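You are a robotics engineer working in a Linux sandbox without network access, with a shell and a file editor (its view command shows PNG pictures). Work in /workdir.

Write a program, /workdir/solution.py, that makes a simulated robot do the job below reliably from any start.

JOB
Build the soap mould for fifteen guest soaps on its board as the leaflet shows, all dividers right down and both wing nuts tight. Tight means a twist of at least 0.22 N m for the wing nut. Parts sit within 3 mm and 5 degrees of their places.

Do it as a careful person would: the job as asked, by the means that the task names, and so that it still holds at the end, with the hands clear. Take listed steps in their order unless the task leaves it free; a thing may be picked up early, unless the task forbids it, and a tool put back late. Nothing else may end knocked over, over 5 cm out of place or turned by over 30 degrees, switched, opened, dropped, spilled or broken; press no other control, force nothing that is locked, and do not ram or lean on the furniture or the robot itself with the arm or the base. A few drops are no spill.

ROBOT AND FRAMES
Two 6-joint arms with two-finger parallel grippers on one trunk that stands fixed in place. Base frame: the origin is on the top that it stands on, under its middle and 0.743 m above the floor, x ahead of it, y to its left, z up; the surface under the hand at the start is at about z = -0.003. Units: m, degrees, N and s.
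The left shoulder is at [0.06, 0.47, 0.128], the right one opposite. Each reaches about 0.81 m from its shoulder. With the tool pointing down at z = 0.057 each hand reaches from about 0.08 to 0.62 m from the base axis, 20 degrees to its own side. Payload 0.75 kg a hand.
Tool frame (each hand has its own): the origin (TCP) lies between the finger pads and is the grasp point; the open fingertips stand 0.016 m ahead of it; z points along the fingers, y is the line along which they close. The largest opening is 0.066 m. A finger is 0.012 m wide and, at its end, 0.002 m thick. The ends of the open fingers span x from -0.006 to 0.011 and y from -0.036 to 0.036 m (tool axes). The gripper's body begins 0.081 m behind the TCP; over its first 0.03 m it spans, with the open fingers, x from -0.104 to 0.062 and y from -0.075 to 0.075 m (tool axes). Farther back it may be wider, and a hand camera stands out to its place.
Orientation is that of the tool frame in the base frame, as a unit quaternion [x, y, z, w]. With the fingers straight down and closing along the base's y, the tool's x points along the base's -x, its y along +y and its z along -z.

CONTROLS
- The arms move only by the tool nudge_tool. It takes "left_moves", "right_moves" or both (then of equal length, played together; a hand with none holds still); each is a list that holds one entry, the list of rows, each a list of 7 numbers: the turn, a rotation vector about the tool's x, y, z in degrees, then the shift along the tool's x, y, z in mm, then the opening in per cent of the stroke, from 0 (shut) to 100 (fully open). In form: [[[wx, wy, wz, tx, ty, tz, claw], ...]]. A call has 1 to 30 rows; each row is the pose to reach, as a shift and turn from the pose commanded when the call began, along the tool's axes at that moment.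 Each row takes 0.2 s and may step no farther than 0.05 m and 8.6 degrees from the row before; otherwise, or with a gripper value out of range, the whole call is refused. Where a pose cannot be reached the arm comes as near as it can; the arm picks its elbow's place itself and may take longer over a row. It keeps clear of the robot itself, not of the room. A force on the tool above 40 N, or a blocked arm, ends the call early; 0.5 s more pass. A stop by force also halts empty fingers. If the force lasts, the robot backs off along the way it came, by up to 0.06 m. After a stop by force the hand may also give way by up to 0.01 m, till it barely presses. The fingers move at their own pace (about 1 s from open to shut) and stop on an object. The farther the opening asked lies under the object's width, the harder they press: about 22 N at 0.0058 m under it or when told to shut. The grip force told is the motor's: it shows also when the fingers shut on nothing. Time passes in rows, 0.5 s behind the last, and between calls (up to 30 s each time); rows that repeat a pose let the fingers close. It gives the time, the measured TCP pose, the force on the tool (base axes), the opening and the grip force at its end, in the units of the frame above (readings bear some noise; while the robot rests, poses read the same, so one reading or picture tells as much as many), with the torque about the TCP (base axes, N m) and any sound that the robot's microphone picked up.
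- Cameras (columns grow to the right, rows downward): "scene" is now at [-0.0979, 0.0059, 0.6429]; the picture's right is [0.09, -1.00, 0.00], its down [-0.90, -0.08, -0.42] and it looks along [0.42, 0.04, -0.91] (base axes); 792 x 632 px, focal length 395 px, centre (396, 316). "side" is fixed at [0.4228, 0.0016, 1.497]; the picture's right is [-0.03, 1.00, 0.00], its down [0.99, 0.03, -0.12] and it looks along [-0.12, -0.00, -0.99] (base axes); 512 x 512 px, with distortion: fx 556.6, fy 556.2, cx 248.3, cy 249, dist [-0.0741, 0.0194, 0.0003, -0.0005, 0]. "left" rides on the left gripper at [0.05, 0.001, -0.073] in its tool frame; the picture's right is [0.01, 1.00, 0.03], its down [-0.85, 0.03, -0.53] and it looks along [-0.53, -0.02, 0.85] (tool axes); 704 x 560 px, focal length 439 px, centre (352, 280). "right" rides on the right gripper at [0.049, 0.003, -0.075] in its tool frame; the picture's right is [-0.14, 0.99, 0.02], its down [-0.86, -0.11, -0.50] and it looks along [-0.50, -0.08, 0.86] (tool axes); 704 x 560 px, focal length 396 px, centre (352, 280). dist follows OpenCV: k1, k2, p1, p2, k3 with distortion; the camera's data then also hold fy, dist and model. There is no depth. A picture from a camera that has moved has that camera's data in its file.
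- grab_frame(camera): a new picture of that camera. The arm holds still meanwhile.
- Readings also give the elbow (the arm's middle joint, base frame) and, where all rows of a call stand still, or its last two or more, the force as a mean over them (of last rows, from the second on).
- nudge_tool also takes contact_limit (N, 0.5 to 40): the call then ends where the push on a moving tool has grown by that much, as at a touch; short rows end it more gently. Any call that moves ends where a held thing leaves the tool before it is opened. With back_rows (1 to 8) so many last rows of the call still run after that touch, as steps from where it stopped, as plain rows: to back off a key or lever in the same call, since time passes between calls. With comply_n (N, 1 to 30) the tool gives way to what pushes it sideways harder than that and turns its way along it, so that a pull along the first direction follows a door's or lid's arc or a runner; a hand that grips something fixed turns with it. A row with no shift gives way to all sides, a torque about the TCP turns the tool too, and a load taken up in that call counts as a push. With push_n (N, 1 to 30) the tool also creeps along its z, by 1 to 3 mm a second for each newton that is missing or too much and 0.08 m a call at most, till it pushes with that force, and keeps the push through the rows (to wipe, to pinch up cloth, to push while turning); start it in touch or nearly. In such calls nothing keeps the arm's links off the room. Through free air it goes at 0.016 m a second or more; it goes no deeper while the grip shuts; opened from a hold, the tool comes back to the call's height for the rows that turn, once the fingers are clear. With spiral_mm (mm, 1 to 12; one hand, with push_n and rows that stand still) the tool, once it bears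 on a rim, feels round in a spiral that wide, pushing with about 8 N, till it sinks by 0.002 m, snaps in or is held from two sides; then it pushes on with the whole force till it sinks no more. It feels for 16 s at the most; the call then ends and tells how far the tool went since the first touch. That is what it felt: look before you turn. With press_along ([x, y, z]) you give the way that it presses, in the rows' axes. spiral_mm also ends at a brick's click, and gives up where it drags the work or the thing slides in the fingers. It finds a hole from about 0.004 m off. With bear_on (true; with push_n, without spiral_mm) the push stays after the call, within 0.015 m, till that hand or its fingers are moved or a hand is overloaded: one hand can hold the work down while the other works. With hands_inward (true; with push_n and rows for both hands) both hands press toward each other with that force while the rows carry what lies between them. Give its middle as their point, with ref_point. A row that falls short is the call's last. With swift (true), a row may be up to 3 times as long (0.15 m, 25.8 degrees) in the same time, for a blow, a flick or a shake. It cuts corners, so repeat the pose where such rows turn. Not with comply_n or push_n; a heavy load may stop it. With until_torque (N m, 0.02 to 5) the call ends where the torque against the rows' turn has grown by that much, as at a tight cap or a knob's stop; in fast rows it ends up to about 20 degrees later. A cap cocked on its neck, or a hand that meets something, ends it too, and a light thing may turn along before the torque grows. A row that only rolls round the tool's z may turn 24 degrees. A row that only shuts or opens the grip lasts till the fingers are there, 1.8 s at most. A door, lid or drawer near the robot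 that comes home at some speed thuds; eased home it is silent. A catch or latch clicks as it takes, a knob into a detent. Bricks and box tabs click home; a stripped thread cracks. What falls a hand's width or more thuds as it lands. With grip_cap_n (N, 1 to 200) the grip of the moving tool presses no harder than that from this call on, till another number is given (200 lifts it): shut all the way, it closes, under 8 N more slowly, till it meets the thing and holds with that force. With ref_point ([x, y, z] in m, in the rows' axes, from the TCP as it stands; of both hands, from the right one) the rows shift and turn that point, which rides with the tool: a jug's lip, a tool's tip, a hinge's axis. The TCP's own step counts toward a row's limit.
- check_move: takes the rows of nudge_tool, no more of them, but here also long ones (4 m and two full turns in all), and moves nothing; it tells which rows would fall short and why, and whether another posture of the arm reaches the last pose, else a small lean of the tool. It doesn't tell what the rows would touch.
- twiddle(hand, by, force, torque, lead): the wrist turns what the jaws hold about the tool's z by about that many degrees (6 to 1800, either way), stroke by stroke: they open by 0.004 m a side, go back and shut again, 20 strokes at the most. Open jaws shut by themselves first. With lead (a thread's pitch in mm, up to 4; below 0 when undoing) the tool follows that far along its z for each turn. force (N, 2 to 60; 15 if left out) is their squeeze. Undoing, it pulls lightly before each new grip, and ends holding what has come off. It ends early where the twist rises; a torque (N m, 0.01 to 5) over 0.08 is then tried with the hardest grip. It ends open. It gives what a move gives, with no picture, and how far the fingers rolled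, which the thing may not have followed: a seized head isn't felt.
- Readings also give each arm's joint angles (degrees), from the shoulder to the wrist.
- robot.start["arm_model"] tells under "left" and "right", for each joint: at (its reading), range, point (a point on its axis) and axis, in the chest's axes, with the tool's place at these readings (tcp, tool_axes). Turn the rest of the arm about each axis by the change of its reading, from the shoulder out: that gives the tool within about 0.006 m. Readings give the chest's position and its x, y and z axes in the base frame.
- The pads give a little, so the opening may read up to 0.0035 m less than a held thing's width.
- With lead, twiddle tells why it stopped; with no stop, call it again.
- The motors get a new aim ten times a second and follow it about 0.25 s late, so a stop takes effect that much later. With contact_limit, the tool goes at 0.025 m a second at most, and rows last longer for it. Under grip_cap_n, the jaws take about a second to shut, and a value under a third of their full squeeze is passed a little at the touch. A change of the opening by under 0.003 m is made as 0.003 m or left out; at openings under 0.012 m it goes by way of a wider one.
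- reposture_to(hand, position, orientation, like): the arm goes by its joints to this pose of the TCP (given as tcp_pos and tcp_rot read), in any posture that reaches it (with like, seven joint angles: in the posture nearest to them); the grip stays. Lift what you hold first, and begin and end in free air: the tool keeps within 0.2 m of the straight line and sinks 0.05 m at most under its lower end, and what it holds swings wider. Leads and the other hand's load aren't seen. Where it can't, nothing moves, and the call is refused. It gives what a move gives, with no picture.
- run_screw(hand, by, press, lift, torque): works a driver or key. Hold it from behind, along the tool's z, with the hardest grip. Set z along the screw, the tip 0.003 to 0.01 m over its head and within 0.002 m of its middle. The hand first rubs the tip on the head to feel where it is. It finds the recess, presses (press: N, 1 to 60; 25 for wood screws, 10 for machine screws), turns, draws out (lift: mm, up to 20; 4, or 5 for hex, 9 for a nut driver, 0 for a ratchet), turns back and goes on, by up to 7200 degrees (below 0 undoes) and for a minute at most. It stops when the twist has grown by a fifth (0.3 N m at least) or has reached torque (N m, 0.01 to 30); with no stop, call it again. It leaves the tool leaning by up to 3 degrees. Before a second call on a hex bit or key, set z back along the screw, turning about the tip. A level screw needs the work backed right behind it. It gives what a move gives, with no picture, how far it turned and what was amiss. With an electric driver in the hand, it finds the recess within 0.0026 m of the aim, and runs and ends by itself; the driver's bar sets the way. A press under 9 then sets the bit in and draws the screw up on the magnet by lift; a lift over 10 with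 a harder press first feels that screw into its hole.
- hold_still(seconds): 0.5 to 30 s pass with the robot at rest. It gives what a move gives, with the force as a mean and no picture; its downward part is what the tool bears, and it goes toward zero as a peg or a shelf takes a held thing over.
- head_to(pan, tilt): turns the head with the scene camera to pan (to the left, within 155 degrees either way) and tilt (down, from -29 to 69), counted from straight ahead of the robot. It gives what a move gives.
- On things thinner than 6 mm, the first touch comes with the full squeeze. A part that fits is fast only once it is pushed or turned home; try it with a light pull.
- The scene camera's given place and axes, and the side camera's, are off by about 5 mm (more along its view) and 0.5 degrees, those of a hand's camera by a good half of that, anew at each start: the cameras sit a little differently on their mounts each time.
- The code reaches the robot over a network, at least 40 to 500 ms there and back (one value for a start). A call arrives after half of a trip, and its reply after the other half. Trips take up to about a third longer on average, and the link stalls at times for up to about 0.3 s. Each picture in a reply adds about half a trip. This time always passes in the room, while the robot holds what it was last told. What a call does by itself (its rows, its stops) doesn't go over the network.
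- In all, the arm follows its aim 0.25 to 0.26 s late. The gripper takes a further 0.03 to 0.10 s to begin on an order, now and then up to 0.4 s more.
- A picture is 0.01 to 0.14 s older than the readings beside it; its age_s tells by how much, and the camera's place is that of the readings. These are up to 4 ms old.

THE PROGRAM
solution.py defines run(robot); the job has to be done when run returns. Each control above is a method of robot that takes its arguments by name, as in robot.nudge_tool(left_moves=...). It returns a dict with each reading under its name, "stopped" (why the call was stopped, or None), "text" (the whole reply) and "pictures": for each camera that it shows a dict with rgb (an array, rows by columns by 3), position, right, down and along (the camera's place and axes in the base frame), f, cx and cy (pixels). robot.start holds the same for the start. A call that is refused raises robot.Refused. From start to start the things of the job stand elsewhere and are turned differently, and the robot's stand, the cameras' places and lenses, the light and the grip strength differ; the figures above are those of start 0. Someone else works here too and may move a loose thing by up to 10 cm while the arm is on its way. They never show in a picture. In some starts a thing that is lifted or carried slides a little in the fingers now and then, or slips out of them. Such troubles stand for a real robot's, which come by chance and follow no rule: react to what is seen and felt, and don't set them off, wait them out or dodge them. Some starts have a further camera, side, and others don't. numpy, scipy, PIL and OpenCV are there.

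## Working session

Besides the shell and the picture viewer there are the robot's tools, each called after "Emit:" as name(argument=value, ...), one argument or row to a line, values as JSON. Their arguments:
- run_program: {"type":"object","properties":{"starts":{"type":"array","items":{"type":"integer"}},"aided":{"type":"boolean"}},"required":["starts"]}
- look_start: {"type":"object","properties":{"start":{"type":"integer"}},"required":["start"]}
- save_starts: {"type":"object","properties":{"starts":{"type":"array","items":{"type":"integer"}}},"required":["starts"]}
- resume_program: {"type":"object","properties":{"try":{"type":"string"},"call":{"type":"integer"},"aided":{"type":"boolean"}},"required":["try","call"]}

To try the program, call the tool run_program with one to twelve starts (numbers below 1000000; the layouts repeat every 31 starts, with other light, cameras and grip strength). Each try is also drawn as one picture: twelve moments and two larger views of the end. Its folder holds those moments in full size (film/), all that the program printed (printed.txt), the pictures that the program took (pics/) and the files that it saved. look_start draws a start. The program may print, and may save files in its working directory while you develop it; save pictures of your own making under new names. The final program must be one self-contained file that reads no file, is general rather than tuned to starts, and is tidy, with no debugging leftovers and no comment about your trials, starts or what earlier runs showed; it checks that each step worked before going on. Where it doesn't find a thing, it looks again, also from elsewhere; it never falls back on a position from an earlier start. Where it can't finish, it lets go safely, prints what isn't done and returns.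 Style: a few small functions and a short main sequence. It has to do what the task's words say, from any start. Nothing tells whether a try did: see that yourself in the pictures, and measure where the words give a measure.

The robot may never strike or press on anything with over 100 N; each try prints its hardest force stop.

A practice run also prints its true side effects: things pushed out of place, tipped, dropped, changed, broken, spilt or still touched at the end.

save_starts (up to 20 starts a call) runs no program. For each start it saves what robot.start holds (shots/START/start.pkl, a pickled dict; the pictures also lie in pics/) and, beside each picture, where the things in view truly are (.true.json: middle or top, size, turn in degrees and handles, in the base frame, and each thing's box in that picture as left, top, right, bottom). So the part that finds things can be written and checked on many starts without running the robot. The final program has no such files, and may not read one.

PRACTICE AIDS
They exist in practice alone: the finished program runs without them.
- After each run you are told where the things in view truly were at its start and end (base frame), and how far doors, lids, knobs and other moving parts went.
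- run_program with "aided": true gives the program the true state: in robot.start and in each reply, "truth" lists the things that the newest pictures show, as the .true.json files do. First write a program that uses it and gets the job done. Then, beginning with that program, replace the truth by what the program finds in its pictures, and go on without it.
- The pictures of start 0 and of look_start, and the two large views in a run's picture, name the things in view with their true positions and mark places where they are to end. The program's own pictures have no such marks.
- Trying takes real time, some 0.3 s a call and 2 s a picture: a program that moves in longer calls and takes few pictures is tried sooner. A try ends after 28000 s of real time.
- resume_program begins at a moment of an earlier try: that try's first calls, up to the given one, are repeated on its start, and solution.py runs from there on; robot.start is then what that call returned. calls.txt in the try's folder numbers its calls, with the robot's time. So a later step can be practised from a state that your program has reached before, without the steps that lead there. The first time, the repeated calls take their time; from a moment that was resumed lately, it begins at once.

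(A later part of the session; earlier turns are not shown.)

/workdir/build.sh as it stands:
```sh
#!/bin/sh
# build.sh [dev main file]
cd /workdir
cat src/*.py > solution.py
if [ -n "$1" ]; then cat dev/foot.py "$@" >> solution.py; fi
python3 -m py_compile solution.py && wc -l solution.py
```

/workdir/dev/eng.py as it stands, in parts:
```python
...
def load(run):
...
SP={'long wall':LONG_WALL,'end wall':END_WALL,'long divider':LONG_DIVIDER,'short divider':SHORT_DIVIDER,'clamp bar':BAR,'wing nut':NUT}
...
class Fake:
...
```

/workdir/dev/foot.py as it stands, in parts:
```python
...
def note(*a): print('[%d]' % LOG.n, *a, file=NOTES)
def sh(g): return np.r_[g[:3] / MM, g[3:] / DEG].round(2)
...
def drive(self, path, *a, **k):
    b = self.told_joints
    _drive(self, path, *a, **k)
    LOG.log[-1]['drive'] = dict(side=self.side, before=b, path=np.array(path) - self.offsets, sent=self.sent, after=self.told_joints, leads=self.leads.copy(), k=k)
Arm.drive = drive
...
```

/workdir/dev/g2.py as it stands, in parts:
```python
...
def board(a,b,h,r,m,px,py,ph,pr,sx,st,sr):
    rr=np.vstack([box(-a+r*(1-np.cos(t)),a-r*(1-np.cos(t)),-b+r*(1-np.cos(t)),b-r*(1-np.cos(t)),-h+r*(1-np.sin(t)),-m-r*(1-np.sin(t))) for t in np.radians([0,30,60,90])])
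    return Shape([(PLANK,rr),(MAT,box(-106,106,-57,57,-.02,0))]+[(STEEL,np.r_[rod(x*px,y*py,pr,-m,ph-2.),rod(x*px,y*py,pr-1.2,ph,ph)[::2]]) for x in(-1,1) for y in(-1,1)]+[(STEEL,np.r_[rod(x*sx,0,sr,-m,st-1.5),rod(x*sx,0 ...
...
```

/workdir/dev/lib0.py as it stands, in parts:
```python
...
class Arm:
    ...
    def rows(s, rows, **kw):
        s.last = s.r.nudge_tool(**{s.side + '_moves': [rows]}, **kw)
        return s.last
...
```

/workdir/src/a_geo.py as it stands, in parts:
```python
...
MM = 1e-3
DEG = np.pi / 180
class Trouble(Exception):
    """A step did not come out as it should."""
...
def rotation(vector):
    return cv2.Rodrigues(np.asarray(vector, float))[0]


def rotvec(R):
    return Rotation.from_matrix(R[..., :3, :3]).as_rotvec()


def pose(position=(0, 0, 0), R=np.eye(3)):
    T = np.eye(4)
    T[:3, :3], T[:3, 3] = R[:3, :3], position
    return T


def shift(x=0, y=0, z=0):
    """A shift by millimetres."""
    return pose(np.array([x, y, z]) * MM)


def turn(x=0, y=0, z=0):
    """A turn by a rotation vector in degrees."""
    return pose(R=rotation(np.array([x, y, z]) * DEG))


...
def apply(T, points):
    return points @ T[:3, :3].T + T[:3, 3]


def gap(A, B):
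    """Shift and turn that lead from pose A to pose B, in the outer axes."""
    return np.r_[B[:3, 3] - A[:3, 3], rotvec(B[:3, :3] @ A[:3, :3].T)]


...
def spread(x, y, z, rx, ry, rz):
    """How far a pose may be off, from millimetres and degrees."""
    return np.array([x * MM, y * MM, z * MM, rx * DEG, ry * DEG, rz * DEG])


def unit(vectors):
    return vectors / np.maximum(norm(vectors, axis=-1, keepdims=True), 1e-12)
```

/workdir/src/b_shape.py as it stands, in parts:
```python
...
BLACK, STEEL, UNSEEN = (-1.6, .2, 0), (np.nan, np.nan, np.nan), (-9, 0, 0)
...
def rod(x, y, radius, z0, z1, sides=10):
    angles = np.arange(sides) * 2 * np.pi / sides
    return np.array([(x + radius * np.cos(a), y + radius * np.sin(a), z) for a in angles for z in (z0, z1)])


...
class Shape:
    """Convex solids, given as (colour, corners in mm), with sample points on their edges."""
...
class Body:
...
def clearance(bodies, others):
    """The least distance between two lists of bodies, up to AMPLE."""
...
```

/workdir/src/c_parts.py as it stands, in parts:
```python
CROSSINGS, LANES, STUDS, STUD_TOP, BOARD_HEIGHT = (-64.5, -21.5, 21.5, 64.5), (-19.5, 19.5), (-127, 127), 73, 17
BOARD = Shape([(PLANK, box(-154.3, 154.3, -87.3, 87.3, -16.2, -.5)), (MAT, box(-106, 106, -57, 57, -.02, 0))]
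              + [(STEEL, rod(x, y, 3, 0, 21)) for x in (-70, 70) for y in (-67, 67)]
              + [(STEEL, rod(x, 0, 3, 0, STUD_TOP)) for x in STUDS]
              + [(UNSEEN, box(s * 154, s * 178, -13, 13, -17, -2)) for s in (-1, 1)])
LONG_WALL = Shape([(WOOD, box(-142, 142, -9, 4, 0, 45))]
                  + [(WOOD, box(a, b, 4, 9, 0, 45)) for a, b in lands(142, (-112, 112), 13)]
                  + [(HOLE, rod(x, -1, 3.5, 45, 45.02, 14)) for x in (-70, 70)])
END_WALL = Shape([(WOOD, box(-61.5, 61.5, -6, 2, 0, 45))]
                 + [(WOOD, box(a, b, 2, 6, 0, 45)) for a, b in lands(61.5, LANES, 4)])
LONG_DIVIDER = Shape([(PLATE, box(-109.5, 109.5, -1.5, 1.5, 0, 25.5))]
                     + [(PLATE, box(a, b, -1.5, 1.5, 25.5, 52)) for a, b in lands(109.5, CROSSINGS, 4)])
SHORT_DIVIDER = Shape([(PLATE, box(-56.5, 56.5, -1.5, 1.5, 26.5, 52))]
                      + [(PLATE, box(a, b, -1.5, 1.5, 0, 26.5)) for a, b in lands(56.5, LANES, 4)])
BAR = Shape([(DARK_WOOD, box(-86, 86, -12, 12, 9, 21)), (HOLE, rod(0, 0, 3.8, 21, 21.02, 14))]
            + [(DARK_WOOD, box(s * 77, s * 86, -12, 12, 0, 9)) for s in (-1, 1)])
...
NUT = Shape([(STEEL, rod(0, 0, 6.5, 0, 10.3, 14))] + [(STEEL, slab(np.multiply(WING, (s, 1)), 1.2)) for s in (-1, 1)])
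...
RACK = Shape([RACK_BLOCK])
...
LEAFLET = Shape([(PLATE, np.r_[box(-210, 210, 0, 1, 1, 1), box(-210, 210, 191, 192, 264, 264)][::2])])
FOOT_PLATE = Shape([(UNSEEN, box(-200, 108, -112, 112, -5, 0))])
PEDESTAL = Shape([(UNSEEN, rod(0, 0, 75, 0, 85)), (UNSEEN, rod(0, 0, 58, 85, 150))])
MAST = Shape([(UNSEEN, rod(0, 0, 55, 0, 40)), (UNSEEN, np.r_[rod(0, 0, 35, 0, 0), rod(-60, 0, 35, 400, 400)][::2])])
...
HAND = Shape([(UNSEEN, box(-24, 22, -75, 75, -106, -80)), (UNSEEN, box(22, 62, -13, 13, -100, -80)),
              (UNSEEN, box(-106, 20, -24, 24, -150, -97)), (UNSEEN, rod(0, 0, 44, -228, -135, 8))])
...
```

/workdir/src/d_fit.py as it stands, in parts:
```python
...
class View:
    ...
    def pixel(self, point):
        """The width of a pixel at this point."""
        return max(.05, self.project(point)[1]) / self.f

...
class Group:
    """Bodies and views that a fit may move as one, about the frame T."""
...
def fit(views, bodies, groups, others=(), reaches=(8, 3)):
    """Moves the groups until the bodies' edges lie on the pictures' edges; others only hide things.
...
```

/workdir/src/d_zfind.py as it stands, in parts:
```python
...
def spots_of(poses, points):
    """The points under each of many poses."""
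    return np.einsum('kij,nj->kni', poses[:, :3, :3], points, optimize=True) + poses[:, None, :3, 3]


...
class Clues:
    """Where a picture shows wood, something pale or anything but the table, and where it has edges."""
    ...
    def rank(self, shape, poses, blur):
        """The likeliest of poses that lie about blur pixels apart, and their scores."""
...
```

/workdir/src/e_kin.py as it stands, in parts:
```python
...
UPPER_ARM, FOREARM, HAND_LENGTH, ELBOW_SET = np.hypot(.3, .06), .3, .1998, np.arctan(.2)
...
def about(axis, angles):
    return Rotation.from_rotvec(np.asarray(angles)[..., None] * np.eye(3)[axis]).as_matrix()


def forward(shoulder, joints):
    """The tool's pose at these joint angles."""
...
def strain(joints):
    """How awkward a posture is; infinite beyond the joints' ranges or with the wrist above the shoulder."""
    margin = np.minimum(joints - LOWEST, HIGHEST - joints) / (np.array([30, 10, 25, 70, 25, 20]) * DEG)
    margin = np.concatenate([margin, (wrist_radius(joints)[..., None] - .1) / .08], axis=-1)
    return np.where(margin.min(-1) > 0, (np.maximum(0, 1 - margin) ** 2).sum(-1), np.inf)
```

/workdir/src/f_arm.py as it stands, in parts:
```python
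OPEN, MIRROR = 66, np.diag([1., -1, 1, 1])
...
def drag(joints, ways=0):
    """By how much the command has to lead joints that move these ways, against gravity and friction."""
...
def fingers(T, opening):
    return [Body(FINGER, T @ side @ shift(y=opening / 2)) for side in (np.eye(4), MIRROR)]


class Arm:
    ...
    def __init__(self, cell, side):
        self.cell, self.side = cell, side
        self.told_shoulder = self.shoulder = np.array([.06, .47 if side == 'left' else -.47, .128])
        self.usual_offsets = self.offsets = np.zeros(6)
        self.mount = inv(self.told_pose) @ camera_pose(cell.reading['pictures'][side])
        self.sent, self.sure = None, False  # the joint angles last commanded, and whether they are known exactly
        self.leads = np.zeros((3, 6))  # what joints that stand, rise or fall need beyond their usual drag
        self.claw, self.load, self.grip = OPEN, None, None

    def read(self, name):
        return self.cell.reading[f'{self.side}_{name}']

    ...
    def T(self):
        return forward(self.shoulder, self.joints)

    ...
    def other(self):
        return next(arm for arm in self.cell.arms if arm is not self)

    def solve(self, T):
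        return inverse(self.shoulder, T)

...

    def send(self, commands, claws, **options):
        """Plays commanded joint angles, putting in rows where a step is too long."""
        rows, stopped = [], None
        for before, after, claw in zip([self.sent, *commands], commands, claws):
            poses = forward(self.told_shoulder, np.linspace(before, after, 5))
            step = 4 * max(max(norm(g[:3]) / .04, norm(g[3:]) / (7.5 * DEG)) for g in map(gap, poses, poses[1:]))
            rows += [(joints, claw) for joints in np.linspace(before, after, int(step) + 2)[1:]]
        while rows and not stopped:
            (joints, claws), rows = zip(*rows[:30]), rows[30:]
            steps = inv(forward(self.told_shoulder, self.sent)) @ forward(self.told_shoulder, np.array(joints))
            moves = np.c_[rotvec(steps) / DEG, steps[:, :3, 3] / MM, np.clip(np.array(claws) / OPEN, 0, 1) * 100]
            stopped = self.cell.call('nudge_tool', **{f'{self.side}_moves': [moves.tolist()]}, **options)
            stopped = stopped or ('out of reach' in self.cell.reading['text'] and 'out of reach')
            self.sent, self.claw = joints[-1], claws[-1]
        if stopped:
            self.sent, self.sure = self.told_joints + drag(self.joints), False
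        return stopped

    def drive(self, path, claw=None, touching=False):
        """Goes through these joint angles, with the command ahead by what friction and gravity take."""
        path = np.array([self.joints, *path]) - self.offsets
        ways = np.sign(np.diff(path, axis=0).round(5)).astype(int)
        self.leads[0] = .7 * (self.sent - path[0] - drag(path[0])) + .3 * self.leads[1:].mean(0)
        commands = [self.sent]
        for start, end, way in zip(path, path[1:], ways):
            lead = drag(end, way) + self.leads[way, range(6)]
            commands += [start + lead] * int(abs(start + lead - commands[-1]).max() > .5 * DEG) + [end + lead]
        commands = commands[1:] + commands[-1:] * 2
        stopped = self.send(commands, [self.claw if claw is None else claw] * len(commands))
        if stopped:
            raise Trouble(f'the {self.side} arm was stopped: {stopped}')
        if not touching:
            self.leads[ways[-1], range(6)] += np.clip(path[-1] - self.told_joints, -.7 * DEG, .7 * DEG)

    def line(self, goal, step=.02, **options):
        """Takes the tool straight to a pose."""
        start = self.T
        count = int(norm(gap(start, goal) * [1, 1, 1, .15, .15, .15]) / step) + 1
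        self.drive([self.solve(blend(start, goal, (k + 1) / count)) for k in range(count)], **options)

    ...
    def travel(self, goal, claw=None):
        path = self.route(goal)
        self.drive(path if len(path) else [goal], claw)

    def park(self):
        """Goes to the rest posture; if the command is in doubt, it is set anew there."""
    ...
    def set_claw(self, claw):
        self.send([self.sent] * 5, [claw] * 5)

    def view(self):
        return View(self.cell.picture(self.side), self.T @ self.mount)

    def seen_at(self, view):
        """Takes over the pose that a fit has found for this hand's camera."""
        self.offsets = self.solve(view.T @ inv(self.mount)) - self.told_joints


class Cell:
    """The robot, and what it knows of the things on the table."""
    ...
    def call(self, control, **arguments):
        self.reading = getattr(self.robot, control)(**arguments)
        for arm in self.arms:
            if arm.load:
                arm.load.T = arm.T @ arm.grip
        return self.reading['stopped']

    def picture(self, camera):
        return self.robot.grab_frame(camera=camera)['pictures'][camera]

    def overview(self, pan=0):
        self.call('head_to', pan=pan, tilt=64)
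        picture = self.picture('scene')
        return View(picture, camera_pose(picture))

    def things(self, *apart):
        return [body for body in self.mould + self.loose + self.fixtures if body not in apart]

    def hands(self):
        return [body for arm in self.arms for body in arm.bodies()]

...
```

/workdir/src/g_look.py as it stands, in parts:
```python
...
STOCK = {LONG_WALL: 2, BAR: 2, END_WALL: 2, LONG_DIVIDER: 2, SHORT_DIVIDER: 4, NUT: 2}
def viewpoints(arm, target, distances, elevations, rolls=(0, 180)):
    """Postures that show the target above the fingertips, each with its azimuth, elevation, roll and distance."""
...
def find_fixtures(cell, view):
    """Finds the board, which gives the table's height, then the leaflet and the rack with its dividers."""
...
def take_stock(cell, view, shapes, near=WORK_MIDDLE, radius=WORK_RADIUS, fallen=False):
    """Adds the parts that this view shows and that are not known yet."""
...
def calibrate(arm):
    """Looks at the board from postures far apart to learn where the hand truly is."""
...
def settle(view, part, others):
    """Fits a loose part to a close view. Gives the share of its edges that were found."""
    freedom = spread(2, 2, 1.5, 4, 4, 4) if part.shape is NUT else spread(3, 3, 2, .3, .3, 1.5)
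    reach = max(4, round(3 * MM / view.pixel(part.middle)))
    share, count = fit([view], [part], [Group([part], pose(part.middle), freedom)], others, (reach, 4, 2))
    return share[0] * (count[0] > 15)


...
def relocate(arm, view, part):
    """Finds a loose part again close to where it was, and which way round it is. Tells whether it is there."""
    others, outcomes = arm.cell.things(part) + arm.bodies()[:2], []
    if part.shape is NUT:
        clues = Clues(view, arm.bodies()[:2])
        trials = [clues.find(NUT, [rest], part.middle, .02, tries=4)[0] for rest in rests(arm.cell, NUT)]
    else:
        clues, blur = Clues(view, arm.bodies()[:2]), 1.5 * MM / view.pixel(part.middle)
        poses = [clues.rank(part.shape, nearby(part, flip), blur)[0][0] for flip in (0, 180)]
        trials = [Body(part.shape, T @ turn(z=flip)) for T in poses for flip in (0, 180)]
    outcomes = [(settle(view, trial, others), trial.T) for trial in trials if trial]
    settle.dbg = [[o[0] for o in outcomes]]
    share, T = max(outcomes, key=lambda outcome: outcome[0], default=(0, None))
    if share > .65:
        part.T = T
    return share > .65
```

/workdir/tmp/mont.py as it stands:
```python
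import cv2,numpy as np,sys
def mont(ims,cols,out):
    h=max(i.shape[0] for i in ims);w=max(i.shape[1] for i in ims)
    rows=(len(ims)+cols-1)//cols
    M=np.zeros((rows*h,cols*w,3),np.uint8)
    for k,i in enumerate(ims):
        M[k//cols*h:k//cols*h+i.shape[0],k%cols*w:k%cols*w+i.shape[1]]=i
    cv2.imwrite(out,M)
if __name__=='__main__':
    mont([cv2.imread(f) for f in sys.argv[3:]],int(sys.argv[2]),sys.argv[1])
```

```bash
cd /workdir && cat runs/010_start*/notes.txt | sed 's/  */ /g'
```

```text
[10] left A 0 sd [0.01 0.04 0.07 0.1 0.12 0.22] mean [0.19 0.19 0.23] xyz [0.49 0.36 0.12 0.21]
[17] left B 0 sd [0.02 0.05 0.07 0.07 0.24 0.19] mean [0.21 0.23 0.12] xyz [0.51 0.71 0.04 0.18]
[24] left C 0 sd [0.02 0.03 0.05 0.09 0.21 0.15] mean [0.21 0.24 0.17] xyz [0.4 0.45 0.06 0.13]
[31] left D 0 sd [0.02 0.04 0.07 0.04 0.09 0.09] mean [ 0.02 0.04 -0.06] xyz [0.28 0.39 0.21 0.09]
[38] left E 0 sd [0.02 0.04 0.05 0.13 0.11 0.1 ] mean [0.25 0.27 0.12] xyz [0.38 0.37 0.06 0.1 ]
[45] left F 0 sd [0.02 0.04 0.06 0.04 0.14 0.1 ] mean [0.23 0.15 0.11] xyz [0.25 0.36 0.07 0.1 ]
[52] left G 0 sd [0.02 0.06 0.09 0.09 0.17 0.16] mean [0.17 0.27 0.18] xyz [0.3 0.45 0.08 0.15]
[59] left A 0.7 sd [0.08 0.14 0.32 0.09 0.28 0.12] mean [0.29 0.4 0.06] xyz [0.66 0.79 1.09 0.1 ]
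[66] left D 0.7 sd [0.09 0.16 0.28 0.09 0.12 0.16] mean [ 0.11 -0.11 -0.09] xyz [0.95 1.19 0.48 0.08]
[73] left E 0.7 sd [0.12 0.17 0.2 0.15 0.19 0.13] mean [0.23 0.4 0.07] xyz [0.88 0.46 0.58 0.11]
[80] left F 0.7 sd [0.15 0.15 0.26 0.06 0.3 0.14] mean [0.16 0.29 0.07] xyz [1.18 0.43 0.37 0.11]
[87] left G 0.7 sd [0.06 0.23 0.21 0.05 0.19 0.17] mean [0.18 0.33 0.03] xyz [0.28 0.51 1.82 0.14]
[96] right A 0 sd [0.05 0.05 0.09 0.12 0.31 0.17] mean [0.19 0.28 0.13] xyz [0.84 0.7 0.23 0.15]
[103] right B 0 sd [0.02 0.04 0.14 0.14 0.22 0.14] mean [0.04 0.2 0.13] xyz [0.48 0.44 0.66 0.13]
[110] right C 0 sd [0.02 0.03 0.12 0.08 0.26 0.14] mean [0.18 0.12 0.27] xyz [0.64 0.89 0.43 0.14]
[117] right D 0 sd [0.02 0.03 0.08 0.12 0.12 0.08] mean [-0.05 0.07 -0.03] xyz [0.25 0.32 0.26 0.08]
[124] right E 0 sd [0.02 0.07 0.11 0.1 0.22 0.12] mean [0.15 0.31 0.15] xyz [0.43 0.43 0.32 0.11]
[131] right F 0 sd [0.01 0.03 0.1 0.12 0.1 0.09] mean [0.09 0.18 0.12] xyz [0.4 0.63 0.47 0.1 ]
[138] right G 0 sd [0.02 0.03 0.09 0.07 0.19 0.09] mean [0.17 0.17 0.27] xyz [0.46 0.38 0.49 0.08]
[145] right A 0.7 sd [0.2 0.11 0.45 0.14 0.32 0.25] mean [0.07 0.48 0.17] xyz [1.01 1.38 2.12 0.11]
[152] right D 0.7 sd [0.06 0.19 0.32 0.03 0.16 0.13] mean [-0.01 -0.16 0.05] xyz [0.66 0.86 2.2 0.1 ]
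[159] right E 0.7 sd [0.14 0.19 0.25 0.1 0.15 0.25] mean [0.07 0.3 0.27] xyz [0.9 0.94 0.83 0.18]
[166] right F 0.7 sd [0.13 0.1 0.24 0.07 0.23 0.22] mean [0.01 0.29 0.29] xyz [1.16 0.52 1.73 0.12]
[173] right G 0.7 sd [0.07 0.22 0.21 0.04 0.12 0.22] mean [0.07 0.16 0.15] xyz [0.69 0.56 1.54 0.19]
[174] wall 206 cpu 2 clock 393.8
[10] left A 0 sd [0.02 0.04 0.07 0.12 0.13 0.07] mean [0.18 0.18 0.12] xyz [0.51 0.48 0.07 0.07]
[17] left B 0 sd [0.03 0.05 0.08 0.1 0.2 0.09] mean [0.35 0.1 0.09] xyz [0.25 0.74 0.09 0.07]
[24] left C 0 sd [0.01 0.03 0.09 0.12 0.11 0.14] mean [0.1 0.08 0.19] xyz [0.23 0.61 0.3 0.15]
[31] left D 0 sd [0.02 0.04 0.08 0.12 0.17 0.09] mean [-0.08 0.08 0.02] xyz [0.36 0.36 0.24 0.08]
[38] left E 0 sd [0.01 0.05 0.07 0.12 0.17 0.09] mean [0.12 0.1 0.2 ] xyz [0.55 0.43 0.18 0.09]
[45] left F 0 sd [0.03 0.03 0.07 0.13 0.1 0.1 ] mean [0.03 0.18 0.12] xyz [0.42 0.43 0.18 0.07]
[52] left G 0 sd [0.03 0.02 0.03 0.07 0.18 0.19] mean [0.23 0.17 0.08] xyz [0.48 0.42 0.05 0.17]
[59] left A 0.7 sd [0.05 0.11 0.33 0.09 0.26 0.06] mean [0.08 0.16 0.01] xyz [0.46 0.77 1.29 0.04]
[66] left D 0.7 sd [0.04 0.1 0.11 0.05 0.1 0.05] mean [ 0. -0.05 -0.07] xyz [0.49 0.19 0.85 0.04]
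[73] left E 0.7 sd [0.05 0.11 0.14 0.13 0.14 0.16] mean [0.08 0.14 0.22] xyz [0.31 0.58 0.78 0.15]
[80] left F 0.7 sd [0.07 0.11 0.05 0.17 0.16 0.04] mean [0.11 0.21 0.27] xyz [0.29 0.46 0.72 0.09]
[87] left G 0.7 sd [0.07 0.11 0.09 0.07 0.14 0.17] mean [-0. 0.31 0.25] xyz [0.47 0.24 1.2 0.14]
[96] right A 0 sd [0.02 0.09 0.09 0.14 0.07 0.11] mean [0.13 0.23 0.17] xyz [0.46 0.54 0.25 0.09]
[103] right B 0 sd [0.02 0.02 0.02 0.06 0.1 0.09] mean [0.11 0.42 0.05] xyz [0.23 0.32 0.05 0.08]
[110] right C 0 sd [0.03 0.03 0.03 0.07 0.15 0.11] mean [0.17 0.15 0.11] xyz [0.18 0.51 0.13 0.11]
[117] right D 0 sd [0.01 0.01 0.02 0.07 0.13 0.08] mean [0.06 0.03 0.04] xyz [0.33 0.31 0.07 0.09]
[124] right E 0 sd [0.02 0.04 0.05 0.08 0.11 0.14] mean [0.1 0.2 0.19] xyz [0.41 0.31 0.08 0.14]
[131] right F 0 sd [0.03 0.04 0.05 0.12 0.09 0.16] mean [0.15 0.1 0.1 ] xyz [0.32 0.31 0.04 0.12]
[138] right G 0 sd [0.02 0.03 0.04 0.08 0.08 0.03] mean [0.15 0.32 0.08] xyz [0.27 0.08 0.03 0.05]
[145] right A 0.7 sd [0.1 0.06 0.12 0.14 0.15 0.15] mean [0.1 0.11 0.14] xyz [0.48 0.58 0.49 0.12]
[152] right D 0.7 sd [0.06 0.04 0.09 0.06 0.12 0.14] mean [0.05 0.02 0.03] xyz [0.28 0.7 0.52 0.11]
[159] right E 0.7 sd [0.08 0.08 0.17 0.05 0.08 0.14] mean [0.21 0.13 0.07] xyz [0.62 0.6 0.74 0.16]
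[166] right F 0.7 sd [0.05 0.12 0.14 0.08 0.12 0.1 ] mean [0.14 0.14 0.2 ] xyz [0.19 0.51 1.07 0.1 ]
[173] right G 0.7 sd [0.06 0.1 0.13 0.09 0.19 0.08] mean [0.11 0.24 0.06] xyz [0.53 0.63 0.79 0.05]
[174] wall 206 cpu 2 clock 390.9
```

View /workdir/tmp/m.png

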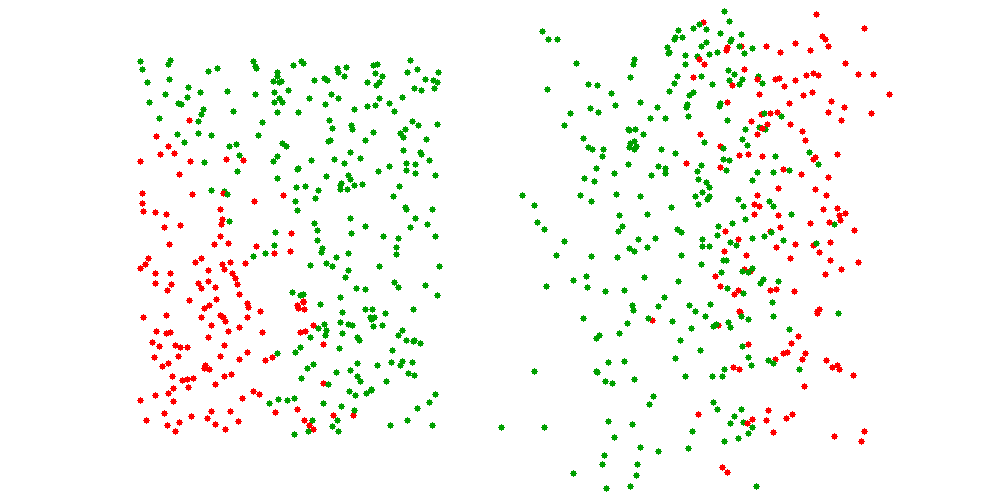

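```bash
cd /workdir && python3 - <<'E'
s=open('src/f_arm.py').read()
s=s.replace('''        self.leads = np.zeros((3, 6))  # what joints that stand, rise or fall need beyond their usual drag
''','''        self.lead = np.zeros(6)  # what the command needs beyond the usual drag
''')
a=s.index("    def drive(");b=s.index("    def line(")
s=s[:a]+'''    def drive(self, path, claw=None):
        """Goes through these joint angles, with the command ahead by what friction and gravity take."""
        path = np.array([self.joints, *path]) - self.offsets
        commands = [self.sent]
        for start, end in zip(path, path[1:]):
            ways = np.sign((end - start).round(5))
            lead = np.where(ways, drag(end, ways) + self.lead, commands[-1] - start)
            commands += [start + lead] * int(abs(start + lead - commands[-1]).max() > .5 * DEG) + [end + lead]
        commands = commands[1:] + commands[-1:] * 2
        self.send(commands, claw)

    def dither(self, goal, chosen):
        """Shakes the chosen joints less and less about their goal, so that friction lets them rest there."""
        chosen, goal = np.array(chosen, bool), goal - self.offsets
        middle, swing = np.where(chosen, goal + drag(goal) + self.lead, self.sent), (drag(goal, 1) - drag(goal)) * chosen
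        self.send([middle + share * (swing + .2 * DEG * chosen) for share in (2, -2, 1.6, -1.3, 1, -.7, .4, -.2, 0, 0)])
        self.lead = self.lead + .4 * chosen * np.clip(goal - self.told_joints, -.5 * DEG, .5 * DEG)

'''+s[b:]
a=s.index("    def send(");b=s.index("    def drive(")
s=s[:a]+'''    def rows(self, commands, claw):
        """The argument that takes the tool through these commanded joint angles."""
        steps = inv(forward(self.told_shoulder, self.sent)) @ forward(self.told_shoulder, np.array(commands))
        moves = np.c_[rotvec(steps) / DEG, steps[:, :3, 3] / MM, np.full(len(steps), min(claw / OPEN, 1) * 100)]
        return {f'{self.side}_moves': [moves.tolist()]}

    def send(self, commands, claw=None, **options):
        """Plays commanded joint angles, putting in rows where a step is too long."""
        self.claw, rows = self.claw if claw is None else claw, []
        for before, after in zip([self.sent, *commands], commands):
            poses = forward(self.told_shoulder, np.linspace(before, after, 5))
            step = 4 * max(max(norm(g[:3]) / .04, norm(g[3:]) / (7.5 * DEG)) for g in map(gap, poses, poses[1:]))
            rows += list(np.linspace(before, after, int(step) + 2)[1:])
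        for first in range(0, len(rows), 30):
            stopped = self.cell.call('nudge_tool', **self.rows(rows[first:first + 30], self.claw), **options)
            self.sent = rows[first:first + 30][-1]
            if stopped or 'out of reach' in self.cell.reading['text']:
                self.sent, self.sure = self.told_joints + drag(self.joints), False
                raise Trouble(f'the {self.side} arm was stopped: {stopped or "out of reach"}')

'''+s[b:]
s=s.replace("self.send([self.sent] * 5, [claw] * 5)","self.send([self.sent] * 4, claw)")
open('src/f_arm.py','w').write(s)
s=open('dev/foot.py').read()
s=s.replace("leads=self.leads.copy(),","lead=self.lead.copy(),")
open('dev/foot.py','w').write(s)
s=open('src/g_look.py').read()
s=s.replace("    settle.dbg = [[o[0] for o in outcomes]]\n","")
s=s.rstrip()+'''


def go_and_see(arm, postures, costs):
    """Takes a picture from the cheapest of these postures that is free."""
    for k in np.argsort(costs)[:150]:
        if arm.room(postures[k]) > 20 * MM:
            arm.travel(postures[k], None if arm.load else OPEN)
            return arm.view()
    raise Trouble(f'the {arm.side} hand has no place to look from')


def inspect(arm, part):
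    """Looks at a loose part from close by and from its side. Tells whether it is there."""
    distance = .17 + part.shape.size[0] / 4
    postures, choices = viewpoints(arm, part.middle, (distance, distance + .04), (55, 70, 85))
    azimuth, elevation, _, distance = choices.T
    tips = forward(arm.shoulder, postures)[:, :3, 3]
    lengthwise = abs(np.cos(azimuth * DEG) * part.T[0, 0] + np.sin(azimuth * DEG) * part.T[1, 0])
    costs = (strain(postures) + lengthwise * (part.shape is not NUT) + elevation / 60 + 10 * distance
             + 9 * (tips[:, 0] > max(.42, part.middle[0])) + 9 * (norm((tips - arm.shoulder)[:, :2], axis=1) < .18))
    return relocate(arm, go_and_see(arm, postures, costs), part)


'''
open('src/g_look.py','w').write(s)
E
cat > src/h_plan.py <<'E'
# ---------------------------------------------------------------- choosing grasps

TIP, BACK, LIFT = shift(3.85, 0, 17.2), shift(z=-50), shift(z=65)


class Grasps:
    """The ways to hold a part: the tool's poses in its frame, the widths held (mm) and what speaks against each."""

    def __init__(self, shape):
        found, length = [], shape.size[0] / MM
        for roll in (0, 90, 180, 270):
            width, height = shape.size[[2, 1] if roll % 180 else [1, 2]] / MM
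            depth = 10.5 if shape is BAR and not roll else min(22, height - .5)
            for x, tilt, flip in product(np.arange(-4, 5) * (10 if length < 150 else 11), range(-60, 61, 15), (0, 180)):
                tip = shift(x, 0, height / 2 - depth + 5 * abs(np.sin(tilt * DEG))) @ turn(y=180 + tilt) @ turn(z=flip)
                cost = (tilt / 45) ** 2 + (x * np.prod(shape.size) / 4e-3) ** 2 + abs(x) / 100
                found.append((pose(shape.middle) @ turn(x=roll) @ tip @ inv(TIP), width, cost))
        self.poses, self.widths, self.costs = map(np.array, zip(*found))

    def apart(self):
        """Which pairs of grasps leave room between the two hands."""
        points = np.vstack([apply(b.T, np.vstack(b.shape.corners)) for b in fingers(np.eye(4), 40) + [Body(HAND, np.eye(4))]])
        ways = unit(np.array([way for way in product((-2, -1, 0, 1, 2), repeat=3) if way[0]], float))
        extent = spots_of(self.poses, np.r_[points, apply(BACK, points)]) @ ways.T
        return np.array([(low - extent.max(1)).max(1) > 15 * MM for low in extent.min(1)])


class Place:
    """Where a part belongs on the board, and over how many millimetres it slides into that place."""

    def __init__(self, name, shape, T, slide, flips=(0,)):
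        self.name, self.shape, self.slide = name, shape, slide
        self.poses = [T @ turn(z=flip) for flip in flips]


def access(arm, part, grasps, T, above, spare):
    """What each grasp costs with the part at T and above it; infinite where the hand, opened by spare mm, can't be."""
    joints = arm.solve(T @ grasps.poses)
    costs = np.max([strain(q) for q in (joints, arm.solve(T @ grasps.poses @ BACK), arm.solve(above @ T @ grasps.poses))], axis=0)
    costs[(T @ grasps.poses)[:, 2, 2] > -.45] = np.inf
    for k in np.flatnonzero(np.isfinite(costs)):
        bodies = arm.bodies(joints[k], min(OPEN, grasps.widths[k] + spare))
        others = [body for body in arm.cell.things(part) if body.shape is not FOOT_PLATE]
        room = min(clearance(bodies[:2], others), clearance(bodies[2:], others) - 6 * MM) / MM
        costs[k] += 2 / (1 + room) if room > 0 else np.inf
    return costs


def meetings(cell, shape):
    """Poses in the air above the board at which a part can change hands."""
    cube = Rotation.create_group('O').as_matrix()
    turns = np.vstack([cube, about(2, np.pi / 4) @ cube, about(1, np.pi / 4) @ cube])
    return np.array([pose((.26, y, .22), R) @ pose(-shape.middle) for y in (-.08, 0, .08) for R in turns])


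def plan(cell, part, place):
    """The steps that bring a part to its place: each is an arm, its grasp, the width held and where it takes the part."""
    grasps, goals = Grasps(part.shape), [cell.board.T @ T for T in place.poses]
    hover = shift(z=place.slide + 20)
    picks = np.array([access(arm, part, grasps, part.T, LIFT, 16) for arm in cell.arms])
    puts = np.array([[access(arm, part, grasps, T, hover, 6) for T in goals] for arm in cell.arms])
    stages = [puts.min(1) + grasps.costs]  # the cost of holding the part so, with 0, 1, 2 changes of hands ahead
    if (picks + stages[0]).min() > 4:
        spots, apart = meetings(cell, part.shape), np.where(grasps.apart(), 0, np.inf)
        holds = np.array([strain(arm.solve(spots[:, None] @ grasps.poses)) + strain(arm.solve(spots[:, None] @ grasps.poses @ BACK))
                          + (1 - spots[:, None, 2, 2]) / 2 for arm in cell.arms]) / 2
        holds[:, (spots[:, None] @ grasps.poses)[..., 2, 2] > .1] = np.inf
        while len(stages) < 2 + np.isinf(picks + stages).all():
            stages.append(np.array([np.min([giver + (apart + taker + stages[-1][1 - a]).min(1)
                                            for giver, taker in zip(holds[a], holds[1 - a])], axis=0) for a in (0, 1)]) + grasps.costs + 1)
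    totals = picks + stages
    if np.isinf(totals.min()):
        raise Trouble(f'no hand can bring the {place.name} to its place')
    changes, a, k = np.unravel_index(totals.argmin(), totals.shape)
    steps = []
    for stage in stages[:changes][::-1]:
        costs = holds[a][:, k, None] + holds[1 - a] + stage[1 - a] + apart[k]
        spot, then = np.unravel_index(costs.argmin(), costs.shape)
        steps.append((cell.arms[a], grasps.poses[k], grasps.widths[k], spots[spot]))
        a, k = 1 - a, then
    plan.cost = totals.min()
    return steps + [(cell.arms[a], grasps.poses[k], grasps.widths[k], goals[puts[a, :, k].argmin()])]


PLACES = ([Place('long wall', LONG_WALL, turn(z=side) @ shift(y=-66), 22) for side in (0, 180)]
          + [Place('end wall', END_WALL, turn(z=side) @ shift(y=-112), 45) for side in (90, 270)]
          + [Place('long divider', LONG_DIVIDER, shift(y=y), 45, (0, 180)) for y in LANES]
          + [Place('short divider', SHORT_DIVIDER, shift(x=x) @ turn(z=90), 52, (0, 180)) for x in CROSSINGS[::-1]]
          + [Place('clamp bar', BAR, shift(x, 0, 36) @ turn(z=90), 28, (0, 180)) for x in STUDS]
          + [Place('wing nut', NUT, shift(x, 0, 57), 16) for x in STUDS])


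E
cat > dev/p1.py <<'E'
from eng import *
from multiprocessing import Pool
BO=pickle.load(open('/workdir/tmp/boards2.pkl','rb'))
def world(i):
    r=pickle.load(open(f'/workdir/shots/{i}/start.pkl','rb'));c=Cell(Fake(r))
    B=BO[i];B=B@turn(z=0 if B[1,0]>0 else 180)
    seen={}
    for f in glob.glob(f'/workdir/shots/{i}/pics/*.true.json'):
        for t in json.load(open(f))['things']: seen[(t['name'],tuple(np.round(t['centre'],3)))]=t
    c.table=min(t['centre'][2] for t in seen.values() if t['name']=='long wall')-.0225
    c.board=Body(BOARD,pose([*B[:2,3],c.table+.017],about(2,np.arctan2(B[1,0],B[0,0]))));c.mould=[c.board]
    c.fixtures=[Body(MAST,pose((0,0,c.table)))]+[Body(PEDESTAL,pose([*a.shoulder[:2],c.table])) for a in c.arms]
    for t in seen.values():
        if t['name'] in SP:
            s=SP[t['name']];c.loose.append(Body(s,pose(t['centre'])@turn(z=t['yaw']+(90 if s is BAR else 180))@turn(x=90 if s is NUT and t.get('tilt',90)>45 else 0)@pose(-s.middle)))
        if t['name']=='leaflet': c.fixtures.append(Body(LEAFLET,pose(t['centre'])@turn(z=t['yaw'])@pose(-LEAFLET.middle)))
        if 'jar' in t['name']: c.fixtures.append(Body(Shape([(UNSEEN,rod(0,0,38,-56,57))]),pose(t['centre'])))
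    D=[b for b in c.loose if b.shape in (LONG_DIVIDER,SHORT_DIVIDER)]
    c.fixtures.append(Body(RACK,pose([*np.mean([b.middle for b in D],0)[:2],c.table],D[0].T)))
    return c
def gs(T):
    t=T@TIP;return '%d/%d%s'%(round(t[0,3]/MM),round(np.arcsin(t[0,2])/DEG),'' if abs(t[1,1])>.5 and t[2,2]<0 else 'E')
def job(i):
    c=world(i);L=[];t0=time.time()
    for p in PLACES[:12]:
        g=c.board.T@p.poses[0]
        part=min([b for b in c.loose if b.shape is p.shape],key=lambda b:norm(b.middle-g[:3,3]))
        try:
            st=plan(c,part,p);L.append('>'.join(a.side[0].upper()+gs(T) for a,T,w,_ in st)+('(%.0f)'%plan.cost)*int(plan.cost>2.5))
        except Trouble: L.append('NONE')
        c.loose.remove(part);part.T=g;c.mould.append(part)
    return '%d: '%i+' '.join(L)+' t%d'%(time.time()-t0)
if __name__=='__main__':
    for l in Pool(2).imap(job,[int(a) for a in sys.argv[1:]] or range(31)): print(l,flush=True)
E
cd dev && OMP_NUM_THREADS=1 timeout 560 python3 p1.py 0 1 2 3 4 16
```

```text
multiprocessing.pool.RemoteTraceback: 
"""
Traceback (most recent call last):
  File "/workdir/dev/p1.py", line 29, in job
    st=plan(c,part,p);L.append('>'.join(a.side[0].upper()+gs(T) for a,T,w,_ in st)+('(%.0f)'%plan.cost)*int(plan.cost>2.5))
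  File "/workdir/src/h_plan.py", line 65, in plan
    holds = np.array([strain(arm.solve(spots[:, None] @ grasps.poses)) + strain(arm.solve(spots[:, None] @ grasps.poses @ BACK))
                             ~~~~~~~~~^^^^^^^^^^^^^^^^^^^^^^^^^^^^^^^
  File "/workdir/src/f_arm.py", line 58, in solve
    return inverse(self.shoulder, T)
  File "/workdir/src/e_kin.py", line 30, in inverse
    W = np.swapaxes(about(2, swing) @ about(1, lift + elbow), -1, -2) @ T[..., :3, :3]
                    ~~~~~^^^^^^^^^^
  File "/workdir/src/e_kin.py", line 8, in about
    return Rotation.from_rotvec(np.asarray(angles)[..., None] * np.eye(3)[axis]).as_matrix()
           ~~~~~~~~~~~~~~~~~~~~^^^^^^^^^^^^^^^^^^^^^^^^^^^^^^^^^^^^^^^^^^^^^^^^^
  File "scipy/spatial/transform/_rotation.pyx", line 1280, in scipy.spatial.transform._rotation.Rotation.from_rotvec
ValueError: Expected `rot_vec` to have shape (3,) or (N, 3), got (216, 648, 3)
"""

The above exception was the direct cause of the following exception:

Traceback (most recent call last):
  File "/workdir/dev/p1.py", line 34, in <module>
    for l in Pool(2).imap(job,[int(a) for a in sys.argv[1:]] or range(31)): print(l,flush=True)
             ~~~~~~~~~~~~^^^^^^^^^^^^^^^^^^^^^^^^^^^^^^^^^^^^^^^^^^^^^^^^^
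ValueError: Expected `rot_vec` to have shape (3,) or (N, 3), got (216, 648, 3)
```

```bash
cd /workdir && python3 - <<'E'
s=open('src/e_kin.py').read()
s=s.replace('''    return Rotation.from_rotvec(np.asarray(angles)[..., None] * np.eye(3)[axis]).as_matrix()
''','''    cross, angles = np.cross(np.eye(3), np.eye(3)[axis]), np.asarray(angles)[..., None, None]
    return np.eye(3) + np.sin(angles) * cross + (1 - np.cos(angles)) * (cross @ cross)
''')
open('src/e_kin.py','w').write(s)
E
cd dev && python3 -c "
from eng import *
print([abs(about(k,.3)-rotation(.3*np.eye(3)[k])).max() for k in range(3)])" && OMP_NUM_THREADS=1 timeout 560 python3 p1.py 0 1 2 3 4 16
```

```text
[np.float64(0.0), np.float64(0.0), np.float64(0.0)]
0: L0/0 L0/0 L-20/15 R-20/15 R0/0 R0/0 R30/-15 R0/0 R0/0 R0/0 L0/30>R33/-30(4) L0/0 t34
1: L0/-15 L0/0 L30/0 R-20/15 R0/0 R0/0 R-10/-15 R0/0 R0/0 R0/0 L-22/15>R33/-30(4) L0/0 t34
2: L0/0 L0/0 L-20/15 R20/-15 R-11/15 R11/-15 R-30/30>L30/-15(3) R-30/30>L30/-15(3) R30/-30 R0/0 L0/0 L0/0 t48
3: L0/0 L0/0 L-20/15 R-20/15 R0/0 R0/0 R-30/15 R0/0 R0/0 R0/0 L0/30>R33/-30(4) L0/0 t35
4: L0/-15 L0/15 R20/-15 R-20/15 R0/0 R0/0 R0/0 R0/0 R0/0 R0/0 L-33/30>R0/-30(4) L0/0 t33
16: L0/-15 L0/15 R20/-15 R20/-15 R0/0 R0/0 R0/0 R0/0 R0/0 R0/0 L0/-30>R-33/30(4) L33/-30 t32
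```

```bash
cd /workdir && cat > src/i_move.py <<'E'
# ---------------------------------------------------------------- taking and fitting parts

def take(arm, part, grasp, width):
    """Grips a part that lies there or that the other hand holds."""
    giver = arm.other
    arm.travel(arm.solve(part.T @ grasp @ BACK), OPEN)
    expected = part.middle
    if giver.load is part:
        regrip(giver, arm.view())
    elif not relocate(arm, arm.view(), part) or norm(part.middle - expected) > 8 * MM:
        raise Trouble('the part is no longer where it was')
    arm.line(part.T @ grasp @ shift(z=-28), claw=min(OPEN, width + 16))
    arm.line(part.T @ grasp, .01)
    arm.dither(arm.solve(part.T @ grasp), np.ones(6))
    note('at grasp', sh(gap(part.T @ grasp, arm.T)))
    arm.set_claw(0)
    note('held', arm.opening, width, arm.read('grip_force'))
    if not -3.6 < arm.opening - width < 2:
        raise Trouble('the fingers did not close on the part')
    arm.load, arm.grip = part, inv(arm.T) @ part.T
    if giver.load is part:
        let_go(giver, width + 16)
    else:
        arm.line(LIFT @ arm.T, .012)


def let_go(arm, claw):
    arm.load = None
    arm.set_claw(min(OPEN, claw))
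    arm.line(arm.T @ BACK, .012)


def regrip(arm, view):
    """Finds out from a picture how the part sits in the fingers, even if it has slid."""
    part, pads = arm.load, arm.T @ TIP
    slides = np.array([shift(x, 0, z) for x in np.arange(-15, 16, 1.5) for z in np.arange(-9, 16, 1.5)])
    tilts = np.array([turn(y=angle) for angle in np.arange(-15, 15.1, 1.5 * MM / part.shape.radius / DEG)])
    poses = (pads @ slides[:, None] @ tilts @ inv(pads) @ part.T).reshape(-1, 4, 4)
    hands = arm.cell.hands()
    trials = [part.T, Clues(view, hands).rank(part.shape, poses, 2 * MM / view.pixel(part.middle))[0][0]]
    outcomes = []
    for trial in (Body(part.shape, T) for T in trials):
        share, count = fit([view], [trial], [Group([trial], pads, spread(3, 1, 3, 1, 3, 1))], arm.cell.things(part) + hands, (8, 4, 2))
        outcomes.append((share[0], trial.T))
    share, T = max(outcomes, key=lambda outcome: outcome[0])
    note('regrip', [round(o[0], 2) for o in outcomes], sh(gap(np.eye(4), inv(pads) @ T @ inv(part.T) @ pads)))
    if share < .5:
        raise Trouble('the part is not seen in the fingers')
    part.T, arm.grip = T, inv(arm.T) @ T


def watch(arm, T, length):
    """Brings the free hand's camera to where it sees a part of this length at T from a little beside its plane."""
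    distance = .17 + length / 4
    postures, choices = viewpoints(arm, T[:3, 3], (distance, distance + .04, distance + .08), (25, 35, 45))
    azimuth, elevation, _, distance = choices.T
    aside = np.arcsin(abs(np.cos(azimuth * DEG) * T[0, 1] + np.sin(azimuth * DEG) * T[1, 1])) / DEG
    tips = forward(arm.shoulder, postures)[:, :3, 3]
    costs = strain(postures) + abs(aside - 30) / 30 + abs(elevation - 35) / 30 + 10 * distance + 9 * (tips[:, 0] > .42)
    return go_and_see(arm, postures, costs)


def gauge(arm, side):
    """Fits both hands' cameras to the mould, and the held part to their pictures."""
    cell, part, own = arm.cell, arm.load, arm.view()
    hands, before = cell.hands(), part.T
    fit([side], cell.mould, [Group([side], part.T, spread(2, 2, 2, .3, .3, .3))], hands + [part], (8, 3))
    regrip(arm, side)
    groups = [Group([side], part.T, spread(2, 2, 2, .3, .3, .3)), Group([own, part], arm.T, spread(1.5, 1.5, 1.5, .2, .2, .2)),
              Group([part], arm.T @ TIP, spread(3, 1, 3, 1, 3, 1))]
    groups += [Group([body], body.T, spread(.4, .4, .1, .2, .05, .1)) for body in cell.mould[1:]]
    share, count = fit([own, side], [part] + cell.mould, groups, hands, (10, 5, 2))
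    note('gauge', share, 'moved', sh(gap(before, part.T)), 'hand', sh(gap(arm.T, own.T @ inv(arm.mount))))
    arm.seen_at(own)
    arm.other.seen_at(side)
    arm.grip = inv(arm.T) @ part.T


def align(arm, entry, height):
    """Holds the part where lowering the arm from the shoulder, by height mm, takes it to the entry pose."""
    goal = arm.solve(entry @ inv(arm.grip))
    raised = np.array([0, height * MM / norm((arm.T[:3, 3] - arm.shoulder)[:2]), 0, 0, 0, 0])
    if abs(arm.joints + raised - goal).max() > .6 * DEG:
        arm.drive([goal - 2 * raised, goal - raised])
    for k in range(15):
        joints = np.r_[arm.joints[0], goal[1], arm.joints[2:]]
        *moved, now = forward(arm.shoulder, joints + 1e-4 * np.eye(7, 6)[3:]) @ arm.grip
        miss = gap(now, entry)[[0, 1, 5]]
        if norm(miss * [1, 1, arm.load.shape.size[0] / 2]) < (.22 + .02 * k) * MM:
            break
        change = np.linalg.solve(np.array([gap(now, T)[[0, 1, 5]] / 1e-4 for T in moved]).T, miss)
        effect = abs(change) * [HAND_LENGTH, HAND_LENGTH, arm.load.shape.size[0] / 2]
        arm.dither(arm.joints + np.r_[0, 0, 0, change], np.r_[0, 0, 0, effect >= min(.13 * MM, effect.max())])
    note('aligned', k, sh(gap(entry, now)), 'h', (arm.load.T[2, 3] - entry[2, 3]) / MM)


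def insert(arm, place, goal):
    cell, part = arm.cell, arm.load
    entry = shift(z=place.slide) @ goal
    arm.travel(arm.solve(shift(z=20) @ entry @ inv(arm.grip)))
    gauge(arm, watch(arm.other, entry, part.shape.size[0]))
    for _ in range(2):
        align(arm, shift(z=place.slide) @ seat(cell, part.shape, goal), 4)
        gauge(arm, arm.other.view())
    goal = seat(cell, part.shape, goal)
    align(arm, shift(z=place.slide) @ goal, 4)
    height = lambda: (part.T[2, 3] - goal[2, 3]) / MM
    reach = norm((arm.T[:3, 3] - arm.shoulder)[:2])
    arm.drive([arm.joints + [0, (height() - place.slide + 7) * MM / reach * k / 4, 0, 0, 0, 0] for k in (1, 2, 3, 4)])
    note('entered', place.slide - height(), sh(gap(goal, part.T)))
    arm.other.view()
    if place.slide - height() < 3:
        raise Trouble('blocked')
    arm.line(shift(z=-8) @ goal @ inv(arm.grip), .004)
    note('down', sh(gap(goal, part.T)), arm.read('force'))
    gauge(arm, arm.other.view())
    note('seen down', sh(gap(goal, part.T)))
    arm.send([arm.told_joints + drag(arm.joints)] * 2)
    let_go(arm, arm.opening + 8)
    cell.loose.remove(part)
    cell.mould.append(part)
    part.T = goal


def seat(cell, shape, goal):
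    """A part's place, shifted by as much as the parts that guide its ends are off theirs."""
    host, span = {END_WALL: (LONG_WALL, 59), LONG_DIVIDER: (END_WALL, 108), SHORT_DIVIDER: (LONG_DIVIDER, 19.5)}.get(shape, (None, 0))
    if not host:
        return goal
    misses = []
    for end in apply(goal, np.array([[-span, 0, 45], [span, 0, 45]]) * MM):
        body = min((b for b in cell.mould if b.shape is host), key=lambda b: norm(b.middle - end))
        proper = min((cell.board.T @ T for place in PLACES if place.shape is host for T in place.poses), key=lambda T: norm(T - body.T))
        misses.append((apply(body.T @ inv(proper), end) - end) @ goal[:3, :3] / MM)
    x, y, _ = np.mean(misses, axis=0)
    note('seat', np.ravel(misses))
    return goal @ shift(x, y) @ turn(z=(misses[1][1] - misses[0][1]) / max(2 * span, 110) / DEG)


def fetch(cell, place):
    goal = cell.board.T @ place.poses[0]
    part = min((b for b in cell.loose if b.shape is place.shape), key=lambda b: norm(b.middle - goal[:3, 3]))
    arm = plan(cell, part, place)[0][0]
    arm.other.park()
    arm.offsets = arm.usual_offsets
    if not inspect(arm, part):
        raise Trouble(f'the {place.name} is not where it was')
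    steps = plan(cell, part, place)
    note('PLAN', place.name, [(a.side, (g @ TIP)[0, 3].round(3), round(np.arcsin(g[0, 2]) / DEG)) for a, g, _, _ in steps])
    steps[0][0].other.park()
    for arm, grasp, width, T in steps:
        take(arm, part, grasp, width)
        if T is not steps[-1][3]:
            arm.travel(arm.solve(T @ grasp))
    arm.other.park()
    insert(arm, place, T)


E
cat > dev/m3.py <<'E'
def main(robot):
    cell = Cell(robot)
    for arm in cell.arms: arm.park()
    view = cell.overview()
    find_fixtures(cell, view); take_stock(cell, view, STOCK)
    for arm in cell.arms: calibrate(arm); arm.park()
    cell.picture('scene'); note('READY')
    for place in PLACES[:12]:
        fetch(cell, place); cell.picture('scene'); note('READY')
E
./build.sh dev/m3.py
```

```text
1234 solution.py
```

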